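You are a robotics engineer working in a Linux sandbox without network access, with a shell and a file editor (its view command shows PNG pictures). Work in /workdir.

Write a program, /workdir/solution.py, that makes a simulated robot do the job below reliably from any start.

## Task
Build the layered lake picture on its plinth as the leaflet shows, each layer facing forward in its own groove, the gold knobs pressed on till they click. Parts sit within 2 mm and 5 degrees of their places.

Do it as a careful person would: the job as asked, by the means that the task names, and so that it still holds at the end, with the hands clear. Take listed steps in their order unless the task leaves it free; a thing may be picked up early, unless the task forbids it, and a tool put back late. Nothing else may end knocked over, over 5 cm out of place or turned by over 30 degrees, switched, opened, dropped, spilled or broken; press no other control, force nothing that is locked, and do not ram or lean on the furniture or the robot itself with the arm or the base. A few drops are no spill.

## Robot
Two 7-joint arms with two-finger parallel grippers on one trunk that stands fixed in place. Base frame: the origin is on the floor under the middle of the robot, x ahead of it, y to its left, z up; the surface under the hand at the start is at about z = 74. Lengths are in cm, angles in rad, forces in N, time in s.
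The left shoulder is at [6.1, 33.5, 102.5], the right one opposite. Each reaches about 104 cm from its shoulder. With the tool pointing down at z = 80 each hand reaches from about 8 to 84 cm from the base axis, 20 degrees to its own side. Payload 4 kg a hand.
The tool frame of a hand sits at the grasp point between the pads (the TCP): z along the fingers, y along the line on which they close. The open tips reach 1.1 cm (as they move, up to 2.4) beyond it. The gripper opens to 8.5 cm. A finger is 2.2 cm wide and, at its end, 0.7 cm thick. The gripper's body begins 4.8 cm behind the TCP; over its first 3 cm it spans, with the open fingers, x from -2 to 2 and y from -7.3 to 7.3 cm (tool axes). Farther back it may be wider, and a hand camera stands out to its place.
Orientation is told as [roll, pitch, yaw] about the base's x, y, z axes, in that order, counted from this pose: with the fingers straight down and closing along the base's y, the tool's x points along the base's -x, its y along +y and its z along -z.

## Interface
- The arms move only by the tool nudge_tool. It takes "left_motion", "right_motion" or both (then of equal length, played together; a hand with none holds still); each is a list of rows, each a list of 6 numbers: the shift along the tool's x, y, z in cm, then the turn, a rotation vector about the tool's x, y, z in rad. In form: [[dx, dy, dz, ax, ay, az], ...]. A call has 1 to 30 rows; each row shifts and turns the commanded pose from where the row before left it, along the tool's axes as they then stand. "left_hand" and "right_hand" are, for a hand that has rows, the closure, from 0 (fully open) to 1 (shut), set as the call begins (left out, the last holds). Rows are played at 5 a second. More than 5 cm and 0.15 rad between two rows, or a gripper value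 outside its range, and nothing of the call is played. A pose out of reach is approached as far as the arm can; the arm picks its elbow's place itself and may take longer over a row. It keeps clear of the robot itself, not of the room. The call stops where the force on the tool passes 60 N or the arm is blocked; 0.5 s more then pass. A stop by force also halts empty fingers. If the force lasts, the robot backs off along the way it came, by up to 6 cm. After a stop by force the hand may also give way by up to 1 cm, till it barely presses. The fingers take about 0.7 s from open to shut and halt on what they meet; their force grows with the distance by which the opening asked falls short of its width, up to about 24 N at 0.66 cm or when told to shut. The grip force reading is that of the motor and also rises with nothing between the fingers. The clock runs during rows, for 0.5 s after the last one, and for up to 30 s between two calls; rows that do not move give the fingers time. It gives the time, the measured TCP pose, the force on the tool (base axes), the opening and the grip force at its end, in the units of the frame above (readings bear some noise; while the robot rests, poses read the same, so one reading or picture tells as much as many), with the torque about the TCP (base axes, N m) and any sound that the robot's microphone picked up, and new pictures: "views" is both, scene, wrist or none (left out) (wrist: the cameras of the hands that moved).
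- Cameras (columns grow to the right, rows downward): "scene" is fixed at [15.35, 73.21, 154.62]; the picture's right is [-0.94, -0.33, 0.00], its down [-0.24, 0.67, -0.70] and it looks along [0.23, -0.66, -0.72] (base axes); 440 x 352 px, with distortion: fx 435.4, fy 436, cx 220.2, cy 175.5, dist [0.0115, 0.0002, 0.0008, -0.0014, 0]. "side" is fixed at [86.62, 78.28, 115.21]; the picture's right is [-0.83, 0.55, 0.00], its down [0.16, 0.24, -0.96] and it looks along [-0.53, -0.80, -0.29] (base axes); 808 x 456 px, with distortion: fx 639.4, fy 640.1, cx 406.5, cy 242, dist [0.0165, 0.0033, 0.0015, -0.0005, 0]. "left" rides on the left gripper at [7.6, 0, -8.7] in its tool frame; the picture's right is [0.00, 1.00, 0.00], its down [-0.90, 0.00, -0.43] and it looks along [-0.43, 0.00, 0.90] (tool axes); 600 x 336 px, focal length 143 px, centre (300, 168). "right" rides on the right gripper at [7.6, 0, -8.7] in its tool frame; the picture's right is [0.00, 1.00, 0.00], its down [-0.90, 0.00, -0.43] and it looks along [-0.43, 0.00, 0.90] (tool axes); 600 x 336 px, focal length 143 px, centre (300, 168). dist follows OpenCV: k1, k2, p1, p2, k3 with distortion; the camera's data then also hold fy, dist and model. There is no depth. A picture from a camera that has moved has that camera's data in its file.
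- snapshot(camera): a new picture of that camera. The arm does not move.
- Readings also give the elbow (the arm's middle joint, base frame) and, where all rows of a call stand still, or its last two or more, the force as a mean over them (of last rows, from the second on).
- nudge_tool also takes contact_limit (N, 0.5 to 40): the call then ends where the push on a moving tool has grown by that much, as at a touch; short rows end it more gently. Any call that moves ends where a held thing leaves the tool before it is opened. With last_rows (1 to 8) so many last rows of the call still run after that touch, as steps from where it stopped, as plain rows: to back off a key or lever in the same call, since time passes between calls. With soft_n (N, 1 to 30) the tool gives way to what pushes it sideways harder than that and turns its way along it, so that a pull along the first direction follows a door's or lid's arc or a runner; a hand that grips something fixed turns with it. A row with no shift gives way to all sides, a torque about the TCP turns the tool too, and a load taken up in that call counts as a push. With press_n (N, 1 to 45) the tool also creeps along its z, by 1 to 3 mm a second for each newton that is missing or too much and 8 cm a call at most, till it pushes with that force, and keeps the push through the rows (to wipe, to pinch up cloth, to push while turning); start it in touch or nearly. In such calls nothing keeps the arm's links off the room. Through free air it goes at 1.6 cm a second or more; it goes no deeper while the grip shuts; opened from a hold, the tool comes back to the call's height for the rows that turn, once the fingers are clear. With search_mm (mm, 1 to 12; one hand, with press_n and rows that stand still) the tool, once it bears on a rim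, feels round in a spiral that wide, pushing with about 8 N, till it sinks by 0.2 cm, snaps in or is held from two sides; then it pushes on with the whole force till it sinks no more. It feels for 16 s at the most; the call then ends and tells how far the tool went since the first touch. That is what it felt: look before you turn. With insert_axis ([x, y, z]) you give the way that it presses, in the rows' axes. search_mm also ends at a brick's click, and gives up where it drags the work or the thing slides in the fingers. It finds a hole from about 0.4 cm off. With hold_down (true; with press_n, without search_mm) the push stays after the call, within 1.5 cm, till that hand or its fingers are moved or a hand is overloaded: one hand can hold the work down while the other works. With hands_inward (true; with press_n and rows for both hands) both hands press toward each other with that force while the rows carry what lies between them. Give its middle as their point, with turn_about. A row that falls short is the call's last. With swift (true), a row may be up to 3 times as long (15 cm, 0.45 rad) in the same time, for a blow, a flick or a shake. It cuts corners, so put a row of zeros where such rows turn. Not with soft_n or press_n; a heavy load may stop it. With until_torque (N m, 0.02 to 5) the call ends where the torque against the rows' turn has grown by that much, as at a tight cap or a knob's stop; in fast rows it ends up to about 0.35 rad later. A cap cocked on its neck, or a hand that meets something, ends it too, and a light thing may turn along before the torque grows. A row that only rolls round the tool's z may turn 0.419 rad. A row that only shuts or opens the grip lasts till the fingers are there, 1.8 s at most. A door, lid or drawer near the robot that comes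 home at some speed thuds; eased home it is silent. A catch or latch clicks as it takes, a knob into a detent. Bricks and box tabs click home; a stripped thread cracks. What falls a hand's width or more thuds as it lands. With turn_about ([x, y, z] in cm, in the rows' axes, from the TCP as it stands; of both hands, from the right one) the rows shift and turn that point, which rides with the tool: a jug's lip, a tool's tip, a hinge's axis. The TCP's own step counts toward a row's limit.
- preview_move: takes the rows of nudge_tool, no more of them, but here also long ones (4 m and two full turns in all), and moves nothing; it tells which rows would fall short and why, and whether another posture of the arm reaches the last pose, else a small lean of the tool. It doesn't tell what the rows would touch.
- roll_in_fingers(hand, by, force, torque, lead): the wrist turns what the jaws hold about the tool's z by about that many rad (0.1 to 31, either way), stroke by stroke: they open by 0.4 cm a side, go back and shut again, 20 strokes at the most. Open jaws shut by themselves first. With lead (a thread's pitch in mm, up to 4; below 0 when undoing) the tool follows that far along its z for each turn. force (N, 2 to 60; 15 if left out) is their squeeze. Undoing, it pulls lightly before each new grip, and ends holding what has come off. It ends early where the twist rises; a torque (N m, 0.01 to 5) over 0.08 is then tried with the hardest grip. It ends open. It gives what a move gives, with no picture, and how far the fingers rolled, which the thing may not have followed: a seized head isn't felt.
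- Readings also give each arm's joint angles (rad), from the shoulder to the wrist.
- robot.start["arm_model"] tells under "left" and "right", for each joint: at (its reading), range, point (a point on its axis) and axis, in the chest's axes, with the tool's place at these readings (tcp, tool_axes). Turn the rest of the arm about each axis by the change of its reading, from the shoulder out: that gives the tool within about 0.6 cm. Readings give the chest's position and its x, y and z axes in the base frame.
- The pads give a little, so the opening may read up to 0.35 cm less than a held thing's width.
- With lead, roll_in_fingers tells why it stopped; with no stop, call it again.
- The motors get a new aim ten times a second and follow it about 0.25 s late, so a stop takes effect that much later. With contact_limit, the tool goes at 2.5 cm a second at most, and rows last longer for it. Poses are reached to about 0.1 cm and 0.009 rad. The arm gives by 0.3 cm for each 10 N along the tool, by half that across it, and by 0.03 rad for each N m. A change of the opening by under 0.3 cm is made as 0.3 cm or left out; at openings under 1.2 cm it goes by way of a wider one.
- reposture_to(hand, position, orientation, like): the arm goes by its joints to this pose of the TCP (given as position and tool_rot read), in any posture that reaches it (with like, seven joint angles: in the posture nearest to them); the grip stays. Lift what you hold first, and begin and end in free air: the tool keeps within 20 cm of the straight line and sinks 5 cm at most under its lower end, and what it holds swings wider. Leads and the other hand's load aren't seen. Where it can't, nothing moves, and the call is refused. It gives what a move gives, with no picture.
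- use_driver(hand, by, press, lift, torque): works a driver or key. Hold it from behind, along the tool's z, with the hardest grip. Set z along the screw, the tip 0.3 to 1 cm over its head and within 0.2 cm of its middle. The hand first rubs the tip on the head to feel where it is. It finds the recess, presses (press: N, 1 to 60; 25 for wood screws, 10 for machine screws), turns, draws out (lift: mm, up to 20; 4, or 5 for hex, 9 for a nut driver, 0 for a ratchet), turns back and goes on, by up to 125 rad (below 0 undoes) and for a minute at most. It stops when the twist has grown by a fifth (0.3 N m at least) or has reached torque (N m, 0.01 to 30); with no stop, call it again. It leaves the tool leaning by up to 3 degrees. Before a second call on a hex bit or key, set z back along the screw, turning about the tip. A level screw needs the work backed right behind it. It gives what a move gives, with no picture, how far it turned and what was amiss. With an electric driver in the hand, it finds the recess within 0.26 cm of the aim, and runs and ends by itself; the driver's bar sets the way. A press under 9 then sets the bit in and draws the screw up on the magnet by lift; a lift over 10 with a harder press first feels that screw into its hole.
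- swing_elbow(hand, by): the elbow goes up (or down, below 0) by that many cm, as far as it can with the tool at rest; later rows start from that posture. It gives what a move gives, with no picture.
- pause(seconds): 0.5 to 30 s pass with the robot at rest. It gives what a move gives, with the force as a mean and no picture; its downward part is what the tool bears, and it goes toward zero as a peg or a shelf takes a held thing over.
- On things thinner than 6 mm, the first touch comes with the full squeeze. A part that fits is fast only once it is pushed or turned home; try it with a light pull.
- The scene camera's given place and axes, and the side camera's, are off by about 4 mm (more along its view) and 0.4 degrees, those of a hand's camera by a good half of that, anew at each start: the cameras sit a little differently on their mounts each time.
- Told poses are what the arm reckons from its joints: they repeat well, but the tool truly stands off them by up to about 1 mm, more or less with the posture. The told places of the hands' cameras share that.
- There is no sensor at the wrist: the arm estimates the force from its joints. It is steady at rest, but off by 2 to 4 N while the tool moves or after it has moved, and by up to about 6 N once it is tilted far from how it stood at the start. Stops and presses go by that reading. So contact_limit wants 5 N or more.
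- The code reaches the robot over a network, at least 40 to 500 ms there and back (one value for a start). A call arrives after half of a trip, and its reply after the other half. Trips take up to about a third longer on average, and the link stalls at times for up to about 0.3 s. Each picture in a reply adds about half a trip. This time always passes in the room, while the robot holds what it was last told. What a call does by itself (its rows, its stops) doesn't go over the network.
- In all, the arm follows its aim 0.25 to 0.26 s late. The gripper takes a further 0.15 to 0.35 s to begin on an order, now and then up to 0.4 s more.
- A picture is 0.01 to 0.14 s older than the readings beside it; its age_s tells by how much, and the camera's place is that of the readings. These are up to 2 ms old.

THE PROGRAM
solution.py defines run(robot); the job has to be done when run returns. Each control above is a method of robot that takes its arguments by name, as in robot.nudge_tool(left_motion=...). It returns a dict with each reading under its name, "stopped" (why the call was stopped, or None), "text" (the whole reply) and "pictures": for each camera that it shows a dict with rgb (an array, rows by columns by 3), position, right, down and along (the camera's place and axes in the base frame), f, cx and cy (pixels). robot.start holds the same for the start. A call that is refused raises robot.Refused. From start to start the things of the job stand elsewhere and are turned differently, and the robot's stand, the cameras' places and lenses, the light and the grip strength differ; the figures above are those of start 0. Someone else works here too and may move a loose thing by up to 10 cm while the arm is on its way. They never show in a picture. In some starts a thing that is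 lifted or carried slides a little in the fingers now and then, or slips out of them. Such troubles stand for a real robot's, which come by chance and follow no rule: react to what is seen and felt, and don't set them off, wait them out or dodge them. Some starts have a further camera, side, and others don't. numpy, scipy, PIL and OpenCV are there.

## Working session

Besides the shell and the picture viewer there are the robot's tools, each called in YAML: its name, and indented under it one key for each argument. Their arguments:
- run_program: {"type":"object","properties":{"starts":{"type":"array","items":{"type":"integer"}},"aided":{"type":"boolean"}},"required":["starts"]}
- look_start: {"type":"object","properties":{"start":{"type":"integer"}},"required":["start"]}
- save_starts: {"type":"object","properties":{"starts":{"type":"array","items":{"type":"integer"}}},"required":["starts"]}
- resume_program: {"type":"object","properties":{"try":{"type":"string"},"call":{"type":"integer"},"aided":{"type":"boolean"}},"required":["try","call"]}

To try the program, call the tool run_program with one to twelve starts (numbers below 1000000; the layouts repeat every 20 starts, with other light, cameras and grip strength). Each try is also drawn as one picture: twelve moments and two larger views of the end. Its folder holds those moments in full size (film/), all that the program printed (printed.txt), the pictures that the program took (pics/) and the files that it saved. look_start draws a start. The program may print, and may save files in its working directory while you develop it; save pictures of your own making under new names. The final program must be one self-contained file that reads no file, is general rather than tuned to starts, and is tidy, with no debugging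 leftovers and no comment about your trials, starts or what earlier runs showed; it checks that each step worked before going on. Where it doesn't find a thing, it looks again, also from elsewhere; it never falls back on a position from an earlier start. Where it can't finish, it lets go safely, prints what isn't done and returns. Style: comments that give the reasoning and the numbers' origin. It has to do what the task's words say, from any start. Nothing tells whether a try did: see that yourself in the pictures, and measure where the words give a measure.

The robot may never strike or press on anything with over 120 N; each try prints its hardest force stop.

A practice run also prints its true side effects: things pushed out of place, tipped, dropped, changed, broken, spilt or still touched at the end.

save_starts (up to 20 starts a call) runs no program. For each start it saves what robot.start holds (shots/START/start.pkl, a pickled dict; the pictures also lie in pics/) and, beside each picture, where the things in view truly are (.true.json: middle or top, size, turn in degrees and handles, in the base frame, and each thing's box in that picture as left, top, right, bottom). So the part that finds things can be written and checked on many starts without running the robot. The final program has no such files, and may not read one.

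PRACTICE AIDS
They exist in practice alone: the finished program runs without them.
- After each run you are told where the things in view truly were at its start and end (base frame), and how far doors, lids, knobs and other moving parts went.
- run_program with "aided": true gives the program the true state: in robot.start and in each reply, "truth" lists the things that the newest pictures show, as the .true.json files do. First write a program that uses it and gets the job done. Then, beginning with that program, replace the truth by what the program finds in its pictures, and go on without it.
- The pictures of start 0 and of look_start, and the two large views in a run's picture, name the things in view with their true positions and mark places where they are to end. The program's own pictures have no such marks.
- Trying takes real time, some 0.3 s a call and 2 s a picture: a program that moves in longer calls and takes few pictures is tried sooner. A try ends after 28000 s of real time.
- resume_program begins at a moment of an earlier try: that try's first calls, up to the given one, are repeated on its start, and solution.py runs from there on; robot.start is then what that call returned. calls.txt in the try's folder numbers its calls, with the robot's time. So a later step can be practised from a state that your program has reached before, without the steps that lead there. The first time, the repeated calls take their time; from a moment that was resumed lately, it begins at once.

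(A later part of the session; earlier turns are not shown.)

```bash
cd /workdir; wc -l src/* dev/*.sh; cat dev/b.sh dev/mk.sh; cat src/a_head*; cat src/b_arm*
```

```text
    94 src/a_head.py
   313 src/b_arm.py
   215 src/c_view.py
   148 src/d_models.py
   190 src/e_plan.py
   258 src/f_small.py
   202 src/g_fallen.py
   448 src/m_builder.py
   383 src/o_small.py
     1 dev/b.sh
     1 dev/mk.sh
     2 dev/n.sh
  2255 total
cd /workdir; sh dev/mk.sh; cat dev/lib.py dev/rec.py dev/${1:-e9}.py > solution.py; python3 dev/lint.py
cd /workdir; cat src/[a-y]_*.py > dev/lib.py
from contextlib import suppress

import cv2
import numpy as np
from scipy import ndimage
from scipy.optimize import linear_sum_assignment
from scipy.spatial.transform import Rotation

UP = np.array([0.0, 0.0, 1.0])
HAND_DOWN = np.diag([-1.0, 1.0, -1.0])      # tool axes at roll = pitch = yaw = 0


class Trouble(Exception):
    """A step did not work, and may be tried afresh."""


class Lost(Trouble):
    """The carried part is no longer in the fingers."""


class Awkward(Trouble):
    """This hand can't get at something; the other one may."""


class GiveUp(Exception):
    """A step did not work, and another try would not help."""


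FAILURES = (Trouble, ValueError, IndexError, cv2.error)     # the others arise where a picture shows nothing to fit


def unit(v):
    v = np.asarray(v, float)
    return v / np.linalg.norm(v)


def turn(vector):
    return cv2.Rodrigues(np.asarray(vector, float))[0]


def turn_of(matrix):
    return Rotation.from_matrix(matrix).as_rotvec()


def about_z(angle):
    return turn([0.0, 0.0, angle])


def wrap(angle):
    return (angle + np.pi) % (2 * np.pi) - np.pi


class Pose:
    """A rigid frame: R holds its axes as columns, p is its origin (cm)."""

    def __init__(self, p=(0, 0, 0), R=None):
        self.p = np.array(p, float)
        self.R = np.eye(3) if R is None else np.array(R, float)

    def __mul__(self, other):
        return Pose(self.p + self.R @ other.p, self.R @ other.R)

    def __call__(self, points):
        return np.asarray(points, float) @ self.R.T + self.p

    @property
    def inv(self):
        return Pose(-self.R.T @ self.p, self.R.T)

    @property
    def yaw(self):
        return np.arctan2(self.R[1, 0], self.R[0, 0])

    def shifted(self, by):
        return Pose(self.p + by, self.R)

    def raised(self, by):
        return Pose(self.p + by * UP, self.R)

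    def at_height(self, z):
        return Pose([self.p[0], self.p[1], z], self.R)

    def moved(self, step):
        """Shifted and turned along its own axes by a 6-vector."""
        return self * Pose(step[:3], turn(step[3:]))


def flat(x, y, z, yaw):
    return Pose([x, y, z], about_z(yaw))


def hand_down(p, yaw, lean=0.0):
    """Fingers down. The camera lies toward yaw + 180 degrees; a lean lowers it."""
    return Pose(p, about_z(yaw) @ HAND_DOWN @ turn([0, -lean, 0]))


# ---------------------------------------------------------------- arms

class Chain:
    """Kinematics of one arm, from the model given with the start."""

    def __init__(self, start, side):
        model = start["arm_model"][side]
        chest = Pose(start["chest position"], np.array(start["chest axes"]).T)
        self.q0 = np.array(model["at"])
        self.limits = np.array(model["range"])
        self.points = chest(model["point"])
        self.axes = np.array([unit(chest.R @ a) for a in model["axis"]])
        axes = Rotation.from_matrix(np.array(model["tool_axes"]).T).as_matrix()
        self.tool = chest * Pose(model["tcp"], axes)
        self.wrist = np.linalg.norm(self.tool.p - self.points[5])
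        # Shoulder to wrist, with the elbow still bent by half a radian.
        self.span = 0.968 * np.linalg.norm(np.diff(self.points[1::2], axis=0), axis=1).sum()
        self.wall = -np.inf           # the y of a wall on the robot's right

    def ceiling(self, pose):
        """The greatest height at which the arm can hold the tool over this place."""
        wrist = pose.p - self.wrist * pose.R[:, 2] - self.points[1]
        rise = self.span ** 2 - wrist[0] ** 2 - wrist[1] ** 2
        return pose.p[2] - wrist[2] + np.sqrt(rise) if rise > 0 else -np.inf

    def forward(self, q):
        R, t, points, axes = np.eye(3), np.zeros(3), [], []
        for point, axis, angle in zip(self.points, self.axes, q - self.q0):
            points.append(R @ point + t)
            axes.append(R @ axis)
            step = turn(axis * angle)
            t = t + R @ (point - step @ point)
            R = R @ step
        return Pose(t, R) * self.tool, np.array(points), np.array(axes)

    def error(self, pose, q):
        """The way from the tool to the pose, and the Jacobian; 30 cm count as one radian."""
        now, points, axes = self.forward(q)
        error = np.r_[(pose.p - now.p) / 30, cv2.Rodrigues(pose.R @ now.R.T)[0].ravel()]
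        return error, np.vstack([np.cross(axes, now.p - points).T / 30, axes.T])

    def solve(self, pose, q):
        """Newton steps from q; the third joint (the elbow's swing) stays as it is."""
        q = np.array(q, float)
        for _ in range(30):
            error, J = self.error(pose, q)
            if np.linalg.norm(error) < 5e-4:
                return q
            J[:, 2] = 0
            step = np.linalg.solve(J.T @ J + 1e-4 * np.eye(7), J.T @ error)
            q += step * min(1.0, 0.6 / np.abs(step).max())
        return None

    def follow(self, poses, q):
        """The joints after these poses, moving as little as they can, as rows move them.

        None if a joint comes near its stop or the arm nearly stretches or straightens its wrist.
        """
        q = np.array(q, float)
        least = min(0.12, self.room(q) - 0.01)
        for pose in poses:
            for _ in range(2):
                error, J = self.error(pose, q)
                q += J.T @ np.linalg.solve(J @ J.T + 1e-4 * np.eye(6), error)
            if np.linalg.norm(error) > 0.03 or self.room(q) < least or q[3] < 0.3:
                return None
        return q if self.off_wall(q) else None

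    def off_wall(self, q):
        """Whether the elbow, some 5 cm thick, keeps clear of the wall."""
        return self.forward(q)[1][3, 1] > self.wall + 8

    def room(self, q):
        """Least distance of a joint from its stop (rad). The elbow needs far less: the pose fixes its bend."""
        return np.minimum(q - self.limits[:, 0], (self.limits[:, 1] - q) * [1, 1, 1, 6, 1, 1, 1]).min()

    def posture(self, pose, swings=(0.0, 0.3, -0.3, 0.6, -0.6), margin=0.15):
        """An elbow-up posture that reaches the pose with room at all stops, or None."""
        wrist = pose.p - self.wrist * pose.R[:, 2] - self.points[0]
        heading = np.arctan2(wrist[1], wrist[0])
        roll = (heading - pose.yaw) * self.axes[0][2]
        for swing in swings:
            q = self.solve(pose, [heading * self.axes[0][2], 0.6, swing, 1.5, 0, 1.1, -roll])
            if q is not None and self.room(wrap(q)) > margin and q[5] > 0.15 and abs(q[4]) < 2.0 and self.off_wall(q):
                return wrap(q)
        return None


class Hand:
    """One arm with its gripper and camera."""

    def __init__(self, robot, side):
        self.robot, self.side = robot, side
        self.chain = Chain(robot.start, side)
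        self.closure = 0.0
        self.fix = Pose()             # the camera's true frame within the told one
        self.safe = CLEAR             # the height at which hand and load pass over everything
        self.origin = None            # where it gripped what it holds, and with what opening it came
        self.table = None             # the table's tint in this camera
        self.bias = np.zeros(3)       # the tool's place by the camera's reading, less that by its own
        self.read(robot.start)
        self.aim = self.pose          # the commanded pose, from which rows count
        self.sure = True              # False where a touch has left the aim only roughly known

    def read(self, reply):
        side = self.side
        self.reply = reply
        R = Rotation.from_euler("xyz", reply[side + "_tool_rot"]).as_matrix() @ HAND_DOWN
        self.pose = Pose(reply[side + "_position"] + self.bias, R)
        self.q = np.array(reply[side + "_joint angles"])
        self.force = np.array(reply[side + "_force"])
        self.width = reply[side + "_gripper_width"]

    def call(self, control, **arguments):
        try:
            self.read(getattr(self.robot, control)(**arguments))
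        except self.robot.Refused as why:
            raise Trouble("the %s arm refused a move: %s" % (self.side, why))

    def play(self, poses, opening=None, **options):
        """Send the poses as rows. Returns why the call stopped, or None."""
        if opening is not None:
            self.closure = float(np.clip(1 - opening / 8.5, 0, 1))
        for first in range(0, len(poses), 30):
            rows, last = [], self.aim
            for pose in poses[first:first + 30]:
                step = last.inv * pose
                rows.append([float(v) for v in np.r_[step.p, turn_of(step.R)]])
                last = pose
            arguments = {self.side + "_motion": rows, **options}
            if opening is not None and first == 0:
                arguments[self.side + "_hand"] = self.closure
            self.call("nudge_tool", **arguments)
            self.aim = last
            if self.reply["stopped"] or "press_n" in options or "soft_n" in options:
                self.aim, self.sure = self.pose, False
            if self.reply["stopped"]:
                return self.reply["stopped"]
        return None

    def line(self, goal, step=4.0, start=None):
        """Poses on the straight way to the goal, at most step cm and 0.147 rad apart."""
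        start = start or self.aim
        swing = turn_of(start.R.T @ goal.R)
        n = int(max(1, np.ceil(np.linalg.norm(goal.p - start.p) / step - 1e-6),
                    np.ceil(np.linalg.norm(swing) / 0.147)))
        return [Pose(start.p + (goal.p - start.p) * k / n, start.R @ turn(swing * k / n))
                for k in range(1, n + 1)]

    def check(self, stopped):
        if stopped and "left the tool" in stopped:
            self.origin = None
            raise Lost("the part slipped out of the %s hand" % self.side)
        if stopped:
            raise Trouble("the %s hand %s" % (self.side, stopped))

    def arrive(self, stopped):
        """Check a move through free air, and keep the aim in step with the readings."""
        self.check(stopped)
        for _ in range(2):
            off = self.aim.inv * self.pose
            off = np.r_[off.p, turn_of(off.R)]
            short = self.sure and (np.linalg.norm(off[:3]) > 0.4 or np.linalg.norm(off[3:]) > 0.02)
            if not short:
                self.aim = self.aim.moved(off * (0.4 if self.sure else 1.0))
                self.sure = True
                return
            self.check(self.play([self.aim] * 3))         # it may only be lagging
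        self.aim, self.sure = self.pose, False
        raise Awkward("the %s hand fell short of its aim" % self.side)

    def lower(self, z, step=0.4, force=6):
        """Straight down to this height, or till something bears. Returns whether it did."""
        stopped = self.play(self.line(self.aim.at_height(z), step), contact_limit=force)
        if stopped and "as much as was asked" not in stopped:
            self.check(stopped)
        return bool(stopped)

    def touch(self, z):
        """Lower a held part so slowly that it won't be pushed along in the pads. Returns the height reached."""
        self.lower(z, 0.1, 5)
        return self.pose.p[2]

    def feed(self, aim, rim, end, shifts):
        """Lower a part past a rim, down to the end (both heights of the TCP). Returns whether it went in.

        Where it lands on the rim it is lifted, and tried again at the next shift.
        """
        ahead = about_z(aim.yaw)
        for shift in shifts:
            self.move(self.aim.at_height(rim + 0.35), aim.shifted(ahead @ shift).at_height(rim + 0.35))
            # 0.35 cm too deep means about 4 N, whatever the force reading does.
            self.lower(rim - 0.35, 0.15, 5)
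            if self.pose.p[2] < rim - 0.15 and self.touch(end) < rim - 0.6 * (rim - end):
                note("  fed", shift, self.pose.p - aim.p, "%.2f %.2f" % (rim - self.pose.p[2], rim - end))
                return True
            note("  miss", shift, self.pose.p - aim.p, "%.2f" % (rim - self.pose.p[2]))
        return False

    def press(self, force, rows=5, **options):
        """Push straight down with this force, however the tool leans. Returns whether something clicked."""
        down = (self.aim.R.T @ -UP).tolist()
        stopped = self.play([self.aim] * rows, press_n=force, insert_axis=down, **options)
        if stopped and "left the tool" in stopped:
            self.check(stopped)
        return any(sound in str(self.reply.get("heard")) for sound in ("snap", "click"))

    def move(self, *legs, opening=None, **options):
        """Straight moves that end in free air; a leg is a pose or (pose, cm per row)."""
        poses = []
        for leg in legs:
            goal, step = leg if isinstance(leg, tuple) else (leg, 4.0)
            poses += self.line(goal, step, poses[-1] if poses else None)
        self.arrive(self.play(poses, opening, **options))

    def route(self, goal, height, start, q):
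        """Rows up to the height, across and down, and the joints after them; None if there are none.

        The tool turns about the vertical the short way, or the long way if a joint forbids that.
        Far out, the way sinks under the height as far as the arm's length demands.
        """
        def lowered(pose):
            return pose.at_height(min(pose.p[2], max(self.chain.ceiling(pose), min(start.p[2], goal.p[2]))))

        first, over = (pose.at_height(max(height, pose.p[2])) for pose in (start, goal))
        up = self.line(lowered(first), start=start) if lowered(first).p[2] > start.p[2] else []
        down = self.line(goal, start=lowered(over)) if lowered(over).p[2] > goal.p[2] else []
        whole = over.R @ first.R.T
        short = np.arctan2(whole[1, 0] - whole[0, 1], whole[0, 0] + whole[1, 1])
        tilt = turn_of((about_z(short) @ first.R).T @ over.R)
        way = max(np.linalg.norm(over.p - first.p), np.linalg.norm(lowered(over).p - lowered(first).p))
        for spin in (short, short - np.copysign(2 * np.pi, short)):
            n = int(max(1, np.ceil(way / 4.0), np.ceil((abs(spin) + np.linalg.norm(tilt)) / 0.145)))
            rows = list(up)
            for k in np.arange(1, n + 1) / n:
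                pose = Pose(first.p + (over.p - first.p) * k, about_z(spin * k) @ first.R @ turn(tilt * k))
                rows += self.line(lowered(pose), 4.9, rows[-1] if rows else start)
            rows += down or self.line(goal, start=rows[-1])[int(np.allclose(goal.p, rows[-1].p)):]
            end = self.chain.follow(rows, q)
            if end is not None:
                return rows, end
        return None

    def travel(self, goal, height=0.0, opening=None):
        """Go to the goal by way of the height; by the joints where rows can't do it."""
        if abs(self.q[2]) > 1.0:              # rows let the elbow drift sideways over time
            self.call("swing_elbow", hand=self.side, by=30)
        way = self.route(goal, height, self.aim, self.q)
        if way:
            self.arrive(self.play(way[0], opening))
            return

        def high(pose):                       # going by the joints, the tool may sink by some cm on the way
            return pose.at_height(max(pose.p[2], min(height + 4, self.chain.ceiling(pose))))

        # The change of posture ends over the goal, or nearer to the place where the arm has most freedom.
        inward = (self.chain.points[1] * [1, 0.7, 0] + [36, 0, 0] - goal.p) * [1, 1, 0]
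        for share in (0, 0.3, 0.6, 1):
            via = high(goal.shifted(share * inward))
            q = self.chain.posture(via)
            if q is not None and (share == 0 or self.route(goal, height, via, q)):
                self.move(high(self.aim), opening=opening)
                self.reposture(via, q)
                self.arrive(self.play(self.route(goal, height, via, q)[0] if share else self.line(goal)))
                return
        raise Awkward("out of the %s hand's reach" % self.side)

    def reposture(self, goal, q):
        angles = Rotation.from_matrix(goal.R @ HAND_DOWN).as_euler("xyz")
        self.call("reposture_to", hand=self.side, position=(goal.p - self.bias).tolist(),
                  orientation=angles.tolist(), like=q.tolist())
        self.aim = self.pose if self.reply["stopped"] else goal
        self.arrive(self.reply["stopped"])

    def grip(self, opening):
        """Drive the fingers to this opening (cm) and wait for them."""
        self.play([self.aim], opening)
        return self.width

    def pinch(self, width):
        """Close on a frail thing in the least steps there are (0.3 cm, about 12 N) till it is held."""
        for opening in np.arange(width + 0.24, width - 1.1, -0.31):
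            self.play([self.aim] * 3, opening)
            if self.reply[self.side + "_gripper_force"] > 11:
                break
        return self.width

    def let_go(self, opening, rise):
        self.grip(opening)
        self.origin, self.safe = None, CLEAR
        self.move(self.aim.raised(rise))

    def feel(self, pose, point, depth, height=1.5):
        """Lower the shut fingertips, turned as in the pose, on a point. Returns how far over it they stop."""
        # Of leaning fingers only the lower edge touches.
        tip = [-np.clip(8 * pose.R[2, 0], -1.0, 1.0), 0, finger_reach(0)]
        over = pose.shifted(point - pose(tip))
        self.move(over.raised(height), opening=0)
        self.grip(0)
        return self.touch(over.p[2] - depth) - over.p[2]

    def look(self):
        """A picture. Its camera pose is the finest reading there is, so it also trims the others."""
        view = View(self.robot.snapshot(camera=self.side)["pictures"][self.side], self.fix, self.width)
        if self.table is None:
            self.table = table_tint(view)
        view.colours = Colours(view.rgb, self.table)
        trim = 0.3 * (view.tool.p - self.pose.p)
        self.bias = self.bias + trim
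        self.aim, self.pose = self.aim.shifted(trim), self.pose.shifted(trim)
        return view
```

```bash
cd /workdir; cat src/c_view* src/d_models*
```

```text
# ---------------------------------------------------------------- pictures

# The hand camera's nominal place on the tool (from the robot's description).
MOUNT = Pose([7.56, 0.0, -8.73], np.array([[0, 1, 0], [-0.9025, 0, -0.4307], [-0.4307, 0, 0.9025]]).T)


def finger_reach(opening):
    """How far the tips stand beyond the TCP; they move on an arc as they shut."""
    return 2.4 - 1.3 * (max(opening, 0.0) / 8.5) ** 2.6


class Box:
    """A box given by its frame and its lower and upper corner in that frame."""

    def __init__(self, pose, low, high):
        self.pose, self.low, self.high = pose, np.array(low, float), np.array(high, float)

    def hides(self, eye, points, grow=0.0):
        """Whether the box, grown all round, lies between the eye above and each point under its top."""
        back = self.pose.inv
        a = back(eye)
        ray = back(points) - a
        ray[np.abs(ray) < 1e-9] = 1e-9
        t0, t1 = (self.low - grow - a) / ray, (self.high + grow - a) / ray
        enter, leave = np.minimum(t0, t1).max(1), np.maximum(t0, t1).min(1)
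        top = self.pose((self.low + self.high) / 2)[2] + np.abs(self.pose.R[2]) @ (self.high - self.low) / 2
        return (enter < leave) & (enter < 1) & (leave > 0) & (points[:, 2] < top - 0.15)

    def distance(self, points):
        local = self.pose.inv(points)
        return np.linalg.norm(np.maximum(0, np.maximum(self.low - local, local - self.high)), axis=1)


class View:
    """A hand camera's picture. fix is the camera's true frame within the told one."""

    def __init__(self, picture, fix, opening):
        axes = np.array([picture["right"], picture["down"], picture["along"]], float).T
        self.told = Pose(picture["position"], Rotation.from_matrix(axes).as_matrix())
        self.camera = self.told * fix
        self.tool = self.told * MOUNT.inv
        self.opening = opening
        self.f = float(picture["f"])
        self.centre = np.array([picture["cx"] - 0.5, picture["cy"] - 0.5])   # as array indices
        self.rgb = np.asarray(picture["rgb"], np.float32)
        if picture.get("dist") is not None:
            (cx, cy), fy = self.centre, picture.get("fy", self.f)
            self.rgb = cv2.undistort(self.rgb, np.array([[self.f, 0, cx], [0, fy, cy], [0, 0, 1]]),
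                                     np.array(picture["dist"], float), None,
                                     np.array([[self.f, 0, cx], [0, self.f, cy], [0, 0, 1]]))

    def pixels(self, points, camera=None):
        local = (camera or self.camera).inv(points)
        return self.f * local[..., :2] / np.maximum(local[..., 2:], 0.1) + self.centre

    def rays(self, pixels):
        plane = (np.asarray(pixels, float) - self.centre) / self.f
        return np.concatenate([plane, np.ones_like(plane[..., :1])], -1) @ self.camera.R.T

    def on_level(self, pixels, z):
        rays = self.rays(pixels)
        return self.camera.p + rays * (z - self.camera.p[2]) / rays[..., 2:]

    def sample(self, pixels, image=None):
        pixels = np.asarray(pixels, np.float32)
        grid = pixels.reshape(pixels.shape[0], -1, 2)
        image = self.rgb if image is None else image
        out = cv2.remap(image, grid, None, cv2.INTER_LINEAR, borderMode=cv2.BORDER_REPLICATE)
        return out.reshape(pixels.shape[:-1] + image.shape[2:])

    def inside(self, pixels, margin=3):
        height, width = self.rgb.shape[:2]
        return (pixels > margin).all(-1) & (pixels < [width - 1 - margin, height - 1 - margin]).all(-1)

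    def shows(self, points, boxes=(), grow=0.25):
        """Whether points are in the picture, and hidden neither by the gripper nor by boxes."""
        half, tip = self.opening / 2, finger_reach(self.opening)
        gripper = [Box(self.tool, [-2, -4.5, -12], [2, 4.5, -4.8])]
        for hand in (self.tool, self.tool * flat(0, 0, 0, np.pi)):      # each finger, and the links behind it
            gripper += [Box(hand, [-1.1, half, -3], [1.1, half + 1.3, tip]),
                        Box(hand, [-1.3, half, -12], [1.3, 7.3, tip - 4.2])]
        seen = self.inside(self.pixels(points))
        for box in [*gripper, *boxes]:
            seen &= ~box.hides(self.camera.p, points, grow)
        return seen


def woodness(rgb):
    """Red over green, which shade hardly changes: wood 0.16, board 0.02, table -0.03."""
    return (rgb[..., 0] - rgb[..., 1]) / (rgb[..., 0] + rgb[..., 1] + 12)


def lightness(rgb):
    return np.log(rgb.sum(-1) + 20)


def any_change(rgb):
    return np.log(rgb + 10)


def ink(rgb):
    """High for what is dyed or dark, low for the white board."""
    return (rgb.max(-1) - 2 * rgb.min(-1)) / 100


class Edges:
    """Points on a part's edges, each with the edge's direction and the way out of the part.

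    cue maps colours to a number that falls by at least drop from inside to outside,
    or to three numbers of which one changes by that much.
    """

    def __init__(self, points, along, out, cue, drop):
        self.points = np.asarray(points, float).reshape(-1, 3)
        self.along = np.broadcast_to(along, self.points.shape)
        self.out = np.broadcast_to(out, self.points.shape)
        self.cue, self.drop = cue, drop

    def placed(self, pose):
        return Edges(pose(self.points), self.along @ pose.R.T, self.out @ pose.R.T, self.cue, self.drop)

    def only(self, keep):
        return Edges(self.points[keep], self.along[keep], self.out[keep], self.cue, self.drop)


def segment(a, b, out, cue, drop, spacing=0.35):
    a, b = np.array(a, float), np.array(b, float)
    n = max(2, int(round(np.linalg.norm(b - a) / spacing)) + 1)
    return Edges(np.linspace(a, b, n), unit(b - a), np.array(out, float), cue, drop)


def circle(centre, radius, cue, drop, n=16):
    """A level circle; a negative radius makes it a hole."""
    angle = np.arange(n) * 2 * np.pi / n
    out = np.c_[np.cos(angle), np.sin(angle), np.zeros(n)]
    return Edges(np.array(centre) + abs(radius) * out, np.cross(UP, out), np.sign(radius) * out, cue, drop)


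def measure(view, pose, edges, reach, boxes=()):
    """Find the edges near where the pose puts them.

    Returns the model points found, their picture normals, how far along these they lie,
    and how many were looked for.
    """
    world = pose(edges.points)
    at = view.pixels(world)
    keep = view.shows(world, boxes)
    if not keep.any():
        return np.zeros((0, 3)), np.zeros((0, 2)), np.zeros(0), 0
    world, at = world[keep], at[keep]
    along = view.pixels(world + 0.01 * edges.along[keep] @ pose.R.T) - at
    along /= np.linalg.norm(along, axis=1, keepdims=True) + 1e-12
    normal = along[:, ::-1] * [1, -1]
    outward = view.pixels(world + 0.01 * edges.out[keep] @ pose.R.T) - at
    normal *= np.sign((normal * outward).sum(1, keepdims=True))
    steps = np.arange(-reach - 2.5, reach + 2.51, 0.5)
    line = at[:, None] + steps[:, None] * normal[:, None]
    profile = sum(view.sample(line + k * along[:, None]) for k in (-0.7, 0, 0.7)) / 3
    cue = edges.cue(profile)
    fall = cue[:, 3:-7] + cue[:, 2:-8] - cue[:, 7:-3] - cue[:, 8:-2]
    if fall.ndim == 3:
        fall = np.abs(fall).max(2)
    best = np.argmax(fall * (1 - 0.3 * (steps[5:-5] / reach) ** 2), 1)
    rows = np.arange(len(best))
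    good = fall[rows, best] / 2 > edges.drop
    # Below a pixel: unmix each colour into the inner and the outer one. The shares need not add up to 1,
    # as the ground darkens toward a part; the fourth channel only holds them near it where the hues are alike.
    window = profile[rows[:, None], best[:, None] + np.arange(1, 10)]
    window = np.concatenate([window, np.full(window.shape[:2] + (1,), 15.0)], -1)
    sides = np.stack([window[:, :2].mean(1), window[:, -2:].mean(1)], 1)
    mix = 1 - (window @ np.linalg.pinv(sides))[..., 0]
    centre = steps[best + 5]
    offset = centre + 1.75 - 0.5 * mix[:, 1:-1].sum(1)
    good &= np.abs(offset - centre) < 1.3
    return edges.points[keep][good], normal[good], ((at * normal).sum(1) + offset)[good], int(keep.sum())


class Fit:
    """Moves a model's numbers x till its edges lie on those in the pictures.

    place(x) gives a (camera, part) pose for each view; edges(view, part) gives the edges to seek.
    spread is how far each number is expected to be from its first guess; boxes(view) gives what is in the way.
    """

    def __init__(self, views, place, edges, guess, spread, reaches=(6, 3, 1.5), boxes=None):
        guess, spread = np.array(guess, float), np.array(spread, float)
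        x = guess.copy()
        for reach in reaches:
            found, self.sought = [], 0
            for view, (camera, part) in zip(views, place(x)):
                seen_as = view.camera * camera.inv * part
                parts = [measure(view, seen_as, e, reach, boxes(view) if boxes else ()) for e in edges(view, seen_as)]
                found.append([np.concatenate([p[i] for p in parts]) for i in range(3)])
                self.sought += sum(p[3] for p in parts)

            def misses(x):
                return np.concatenate([(view.pixels(part(points), camera) * normal).sum(1) - target
                                       for view, (camera, part), (points, normal, target)
                                       in zip(views, place(x), found)])

            miss = misses(x)
            J = np.stack([(misses(x + d) - miss) * 1e3 for d in np.diag(spread) * 1e-3], 1)
            step = np.zeros(len(x))
            # Outliers lose their say step by step; 0.5 px is an edge point's worth.
            for scale in reach * np.array([1.0, 0.6, 0.4, 0.3, 0.3]):
                weight = 1 / (1 + ((miss + J @ step) / scale) ** 2) ** 2 / 0.5 ** 2
                normal_matrix = J.T @ (J * weight[:, None]) + np.eye(len(x))
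                step = -np.linalg.solve(normal_matrix, J.T @ (weight * miss) + (x - guess) / spread)
            x = x + step * spread
        self.x, self.miss, self.found = x, misses(x), found
        self.error = np.sqrt(np.diag(np.linalg.inv(normal_matrix))) * spread
        self.count = int((np.abs(self.miss) < 0.8).sum())
        self.share = self.count / max(self.sought, 1)


# ---------------------------------------------------------------- the kit

PLINTH = (9.0, 5.4, 2.4)        # half length, half depth, height; its frame lies in its top
SLOT = (6.95, 1.4)
ROSE_HOLE = (4.0, -3.5)


def slab_edges(view, pose, half, height, cue, drop, way=1, corner=0.7, feet=True):
    """The outline of a slab, or with way = -1 of a window in it.

    Each side of the outline is a top edge, or the foot of a wall that is in sight.
    """
    eye, edges = pose.inv(view.camera.p), []
    for axis in (0, 1):
        for sign in (-1, 1):
            out, along = sign * np.eye(3)[axis], np.eye(3)[1 - axis] * (half[1 - axis] - corner)
            wall = way * (eye @ out - half[axis]) * height / (eye[2] + height) * view.f / eye[2]
            # A wall under 3 px wide blurs into its top edge.
            if wall < 0.5 or (wall > 3 if feet else wall < 1.5):
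                middle = out * half[axis] - UP * height * (wall > 3)
                edges.append(segment(middle - along, middle + along, way * out, cue, drop))
    return edges


def plinth_edges(view, pose):
    """The outline, and the rims of the dark slots and holes."""
    edges = slab_edges(view, pose, PLINTH[:2], PLINTH[2], woodness, 0.04)
    for sign in (-1, 1):
        x, y = sign * SLOT[0], SLOT[1]
        edges.append(circle([sign * ROSE_HOLE[0], ROSE_HOLE[1], 0], -0.32, any_change, 0.2, 8))
        for k in (-1, 1):
            edges.append(segment([x + k * 0.44, y - 1.6, 0], [x + k * 0.44, y + 1.6, 0], [-k, 0, 0], lightness, 0.2, 0.6))
            edges.append(segment([x - 0.15, y + k * 2.03, 0], [x + 0.15, y + k * 2.03, 0], [0, -k, 0], lightness, 0.2))
    return edges


# A side's frame lies where its tenon leaves the panel; x is the way that its grooves face.
PANEL = (0.435, 2.97, 9.8)      # half thickness, half width, height
RIB, TENON, PIN, PIN_RADIUS = 0.52, 1.4, 1.8, 0.4
SIDE_BOX = ([-PANEL[0], -PANEL[1], 0], [PANEL[0] + RIB, PANEL[1], PANEL[2]])


def lack_of_red(rgb):
    return -np.log(rgb[..., 0] + 10)


def side_edges(view, pose):
    """The outline of the teal panel. Ribs cover its inner face, so that never counts as teal."""
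    t, w, h = PANEL
    eye = pose.inv(view.camera.p)
    back, near = eye[0] < -t, np.sign(eye[1])
    end = abs(eye[1]) > w + 0.5

    def edge(a, b, out, spacing=0.35):
        return segment(a, b, out, lack_of_red, 0.15, spacing)

    edges = [edge([-t + 0.2, -near * w, h], [t - 0.2, -near * w, h], [0, -near, 0], 0.15)]
    if end:
        edges += [edge([t, near * w, 0.4], [t, near * w, h - 0.4], [1, 0, 0]),
                  edge([-t + 0.2, near * w, 0], [t - 0.2, near * w, 0], [0, 0, -1], 0.1),
                  segment([-t + 0.2, near * w, h], [t - 0.2, near * w, h], UP, any_change, 0.12, 0.1)]
    if back:
        edges += [edge([-t, -w + 0.3, 0], [-t, w - 0.3, 0], [0, 0, -1]),
                  edge([-t, -near * w, 0.4], [-t, -near * w, h - 0.4], [0, -near, 0])]
    else:
        edges += [edge([-t, sign * 1.2, h], [-t, sign * (w - 0.2), h], [-1, 0, 0]) for sign in (-1, 1)]
        if end:
            edges.append(edge([-t, near * w, 0.4], [-t, near * w, h - 0.4], [-1, 0, 0]))
    return edges


def held_side_edges(view, pose):
    """The edges that cross a side in the hand: its foot and its top, on the face under the camera."""
    t, w, h = PANEL
    eye = pose.inv(view.camera.p)
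    if abs(eye[1]) > w:
        a, b = np.array([[0.2 - t, w, 0], [t - 0.2, w, 0]]) * [1, np.sign(eye[1]), 1]
    else:
        a, b = np.array([[-t, 1.0, 0], [-t, 1.6, 0]])
    edges = [segment(a, b, -UP, lack_of_red, 0.15, 0.1), segment(a + h * UP, b + h * UP, UP, any_change, 0.12, 0.1)]
    return edges if abs(eye[1]) > w or eye[0] < 0 else edges[1:]       # the ribs hide the inner face


def top_edges(view, pose):
    """What shows of a standing side from above: the teal top's outline and the pin's far rim."""
    t, w, h = PANEL
    eye = pose.inv(view.camera.p)
    rim = circle([0, 0, h + PIN], PIN_RADIUS, woodness, 0.06, 16)
    edges = [rim.only(rim.out @ eye < 1.5)]
    for sign in (-1, 1):
        if eye[0] > -t - 0.3:
            edges.append(segment([-t, sign * 1.5, h], [-t, sign * (w - 0.2), h], [-1, 0, 0], lack_of_red, 0.15, 0.2))
        if sign * eye[1] < w + 0.3:
            edges.append(segment([0.2 - t, sign * w, h], [t - 0.2, sign * w, h], [0, sign, 0], lack_of_red, 0.15, 0.08))
    return edges


# A layer's frame lies in the middle of its lower edge; its front faces -y, as the plinth's does.
LAYER = (6.45, 0.15, 9.6)       # half width, half thickness, height
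LAYER_BOX = ([-LAYER[0], -LAYER[1], 0], LAYER)
GROOVE_PITCH = 0.8
# The leaflet's order from the back to the front, each with its tint against the table's.
LAYERS = {"sky": (0.48, -0.67, -0.4), "mountain": (0.2, 0.3, -0.8), "pines": (0.02, -0.03, -1.2),
          "lake": (-0.42, 0.43, -0.7), "boat": (0.85, -0.08, -0.95), "reeds": (-0.15, -0.55, -0.4),
          "window": (-0.27, 0.04, -1.15)}


def layer_edges(view, pose):
    """The outline of a layer seen edge-on from above, where it stands out beyond the rack's rails."""
    w, t, h = LAYER
    eye = pose.inv(view.camera.p)
    edges = []
    for end in (-1, 1):
        edges.append(segment([end * w, -0.06, h], [end * w, 0.06, h], [end, 0, 0], ink, 0.2, 0.03))
        for face in (-1, 1):
            inner = [end * w, face * t, 2.5] if face * eye[1] > t else [end * 4.3, face * t, h]
            edges.append(segment(inner, [end * (w - 0.2), face * t, h - 0.05], [0, face, 0], ink, 0.2,
                                 np.linalg.norm(np.subtract(inner, [end * w, 0, h])) / 7))
    return edges


def layer_corner(view, pose):
    """Of a layer in the hand, the lower corner under the camera ends the outline."""
    end = np.sign(pose.inv(view.camera.p)[0])
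    return [segment([end * LAYER[0], -0.04, 0], [end * LAYER[0], 0.04, 0], [end, 0, 0], ink, 0.15, 0.02)]


RACK_PITCH = 3.8
PLATE = (8.2, 2.8, 0.7)         # half length, half width, thickness; its frame lies in its top
WINDOW = (5.6, 2.05)
PLATE_BOX = ([-PLATE[0], -PLATE[1], -PLATE[2]], [PLATE[0], PLATE[1], 0])


def plate_edges(view, pose, cue=woodness, drop=0.04, feet=True):
    return (slab_edges(view, pose, PLATE[:2], PLATE[2], cue, drop, 1, 0.5, feet)
            + slab_edges(view, pose, WINDOW, PLATE[2], cue, drop, -1, 0.5, feet))


def held_plate_edges(view, pose):
    """In the hand the plate may be seen against other wood."""
    return plate_edges(view, pose, any_change, 0.1) + [circle([s * SLOT[0], 0, 0], -0.44, any_change, 0.15) for s in (-1, 1)]


def fitted_plate_edges(view, pose):
    """On the frame the feet of the plate's walls are lost against the layers, so only top edges count."""
    return plate_edges(view, pose, any_change, 0.12, False)
```

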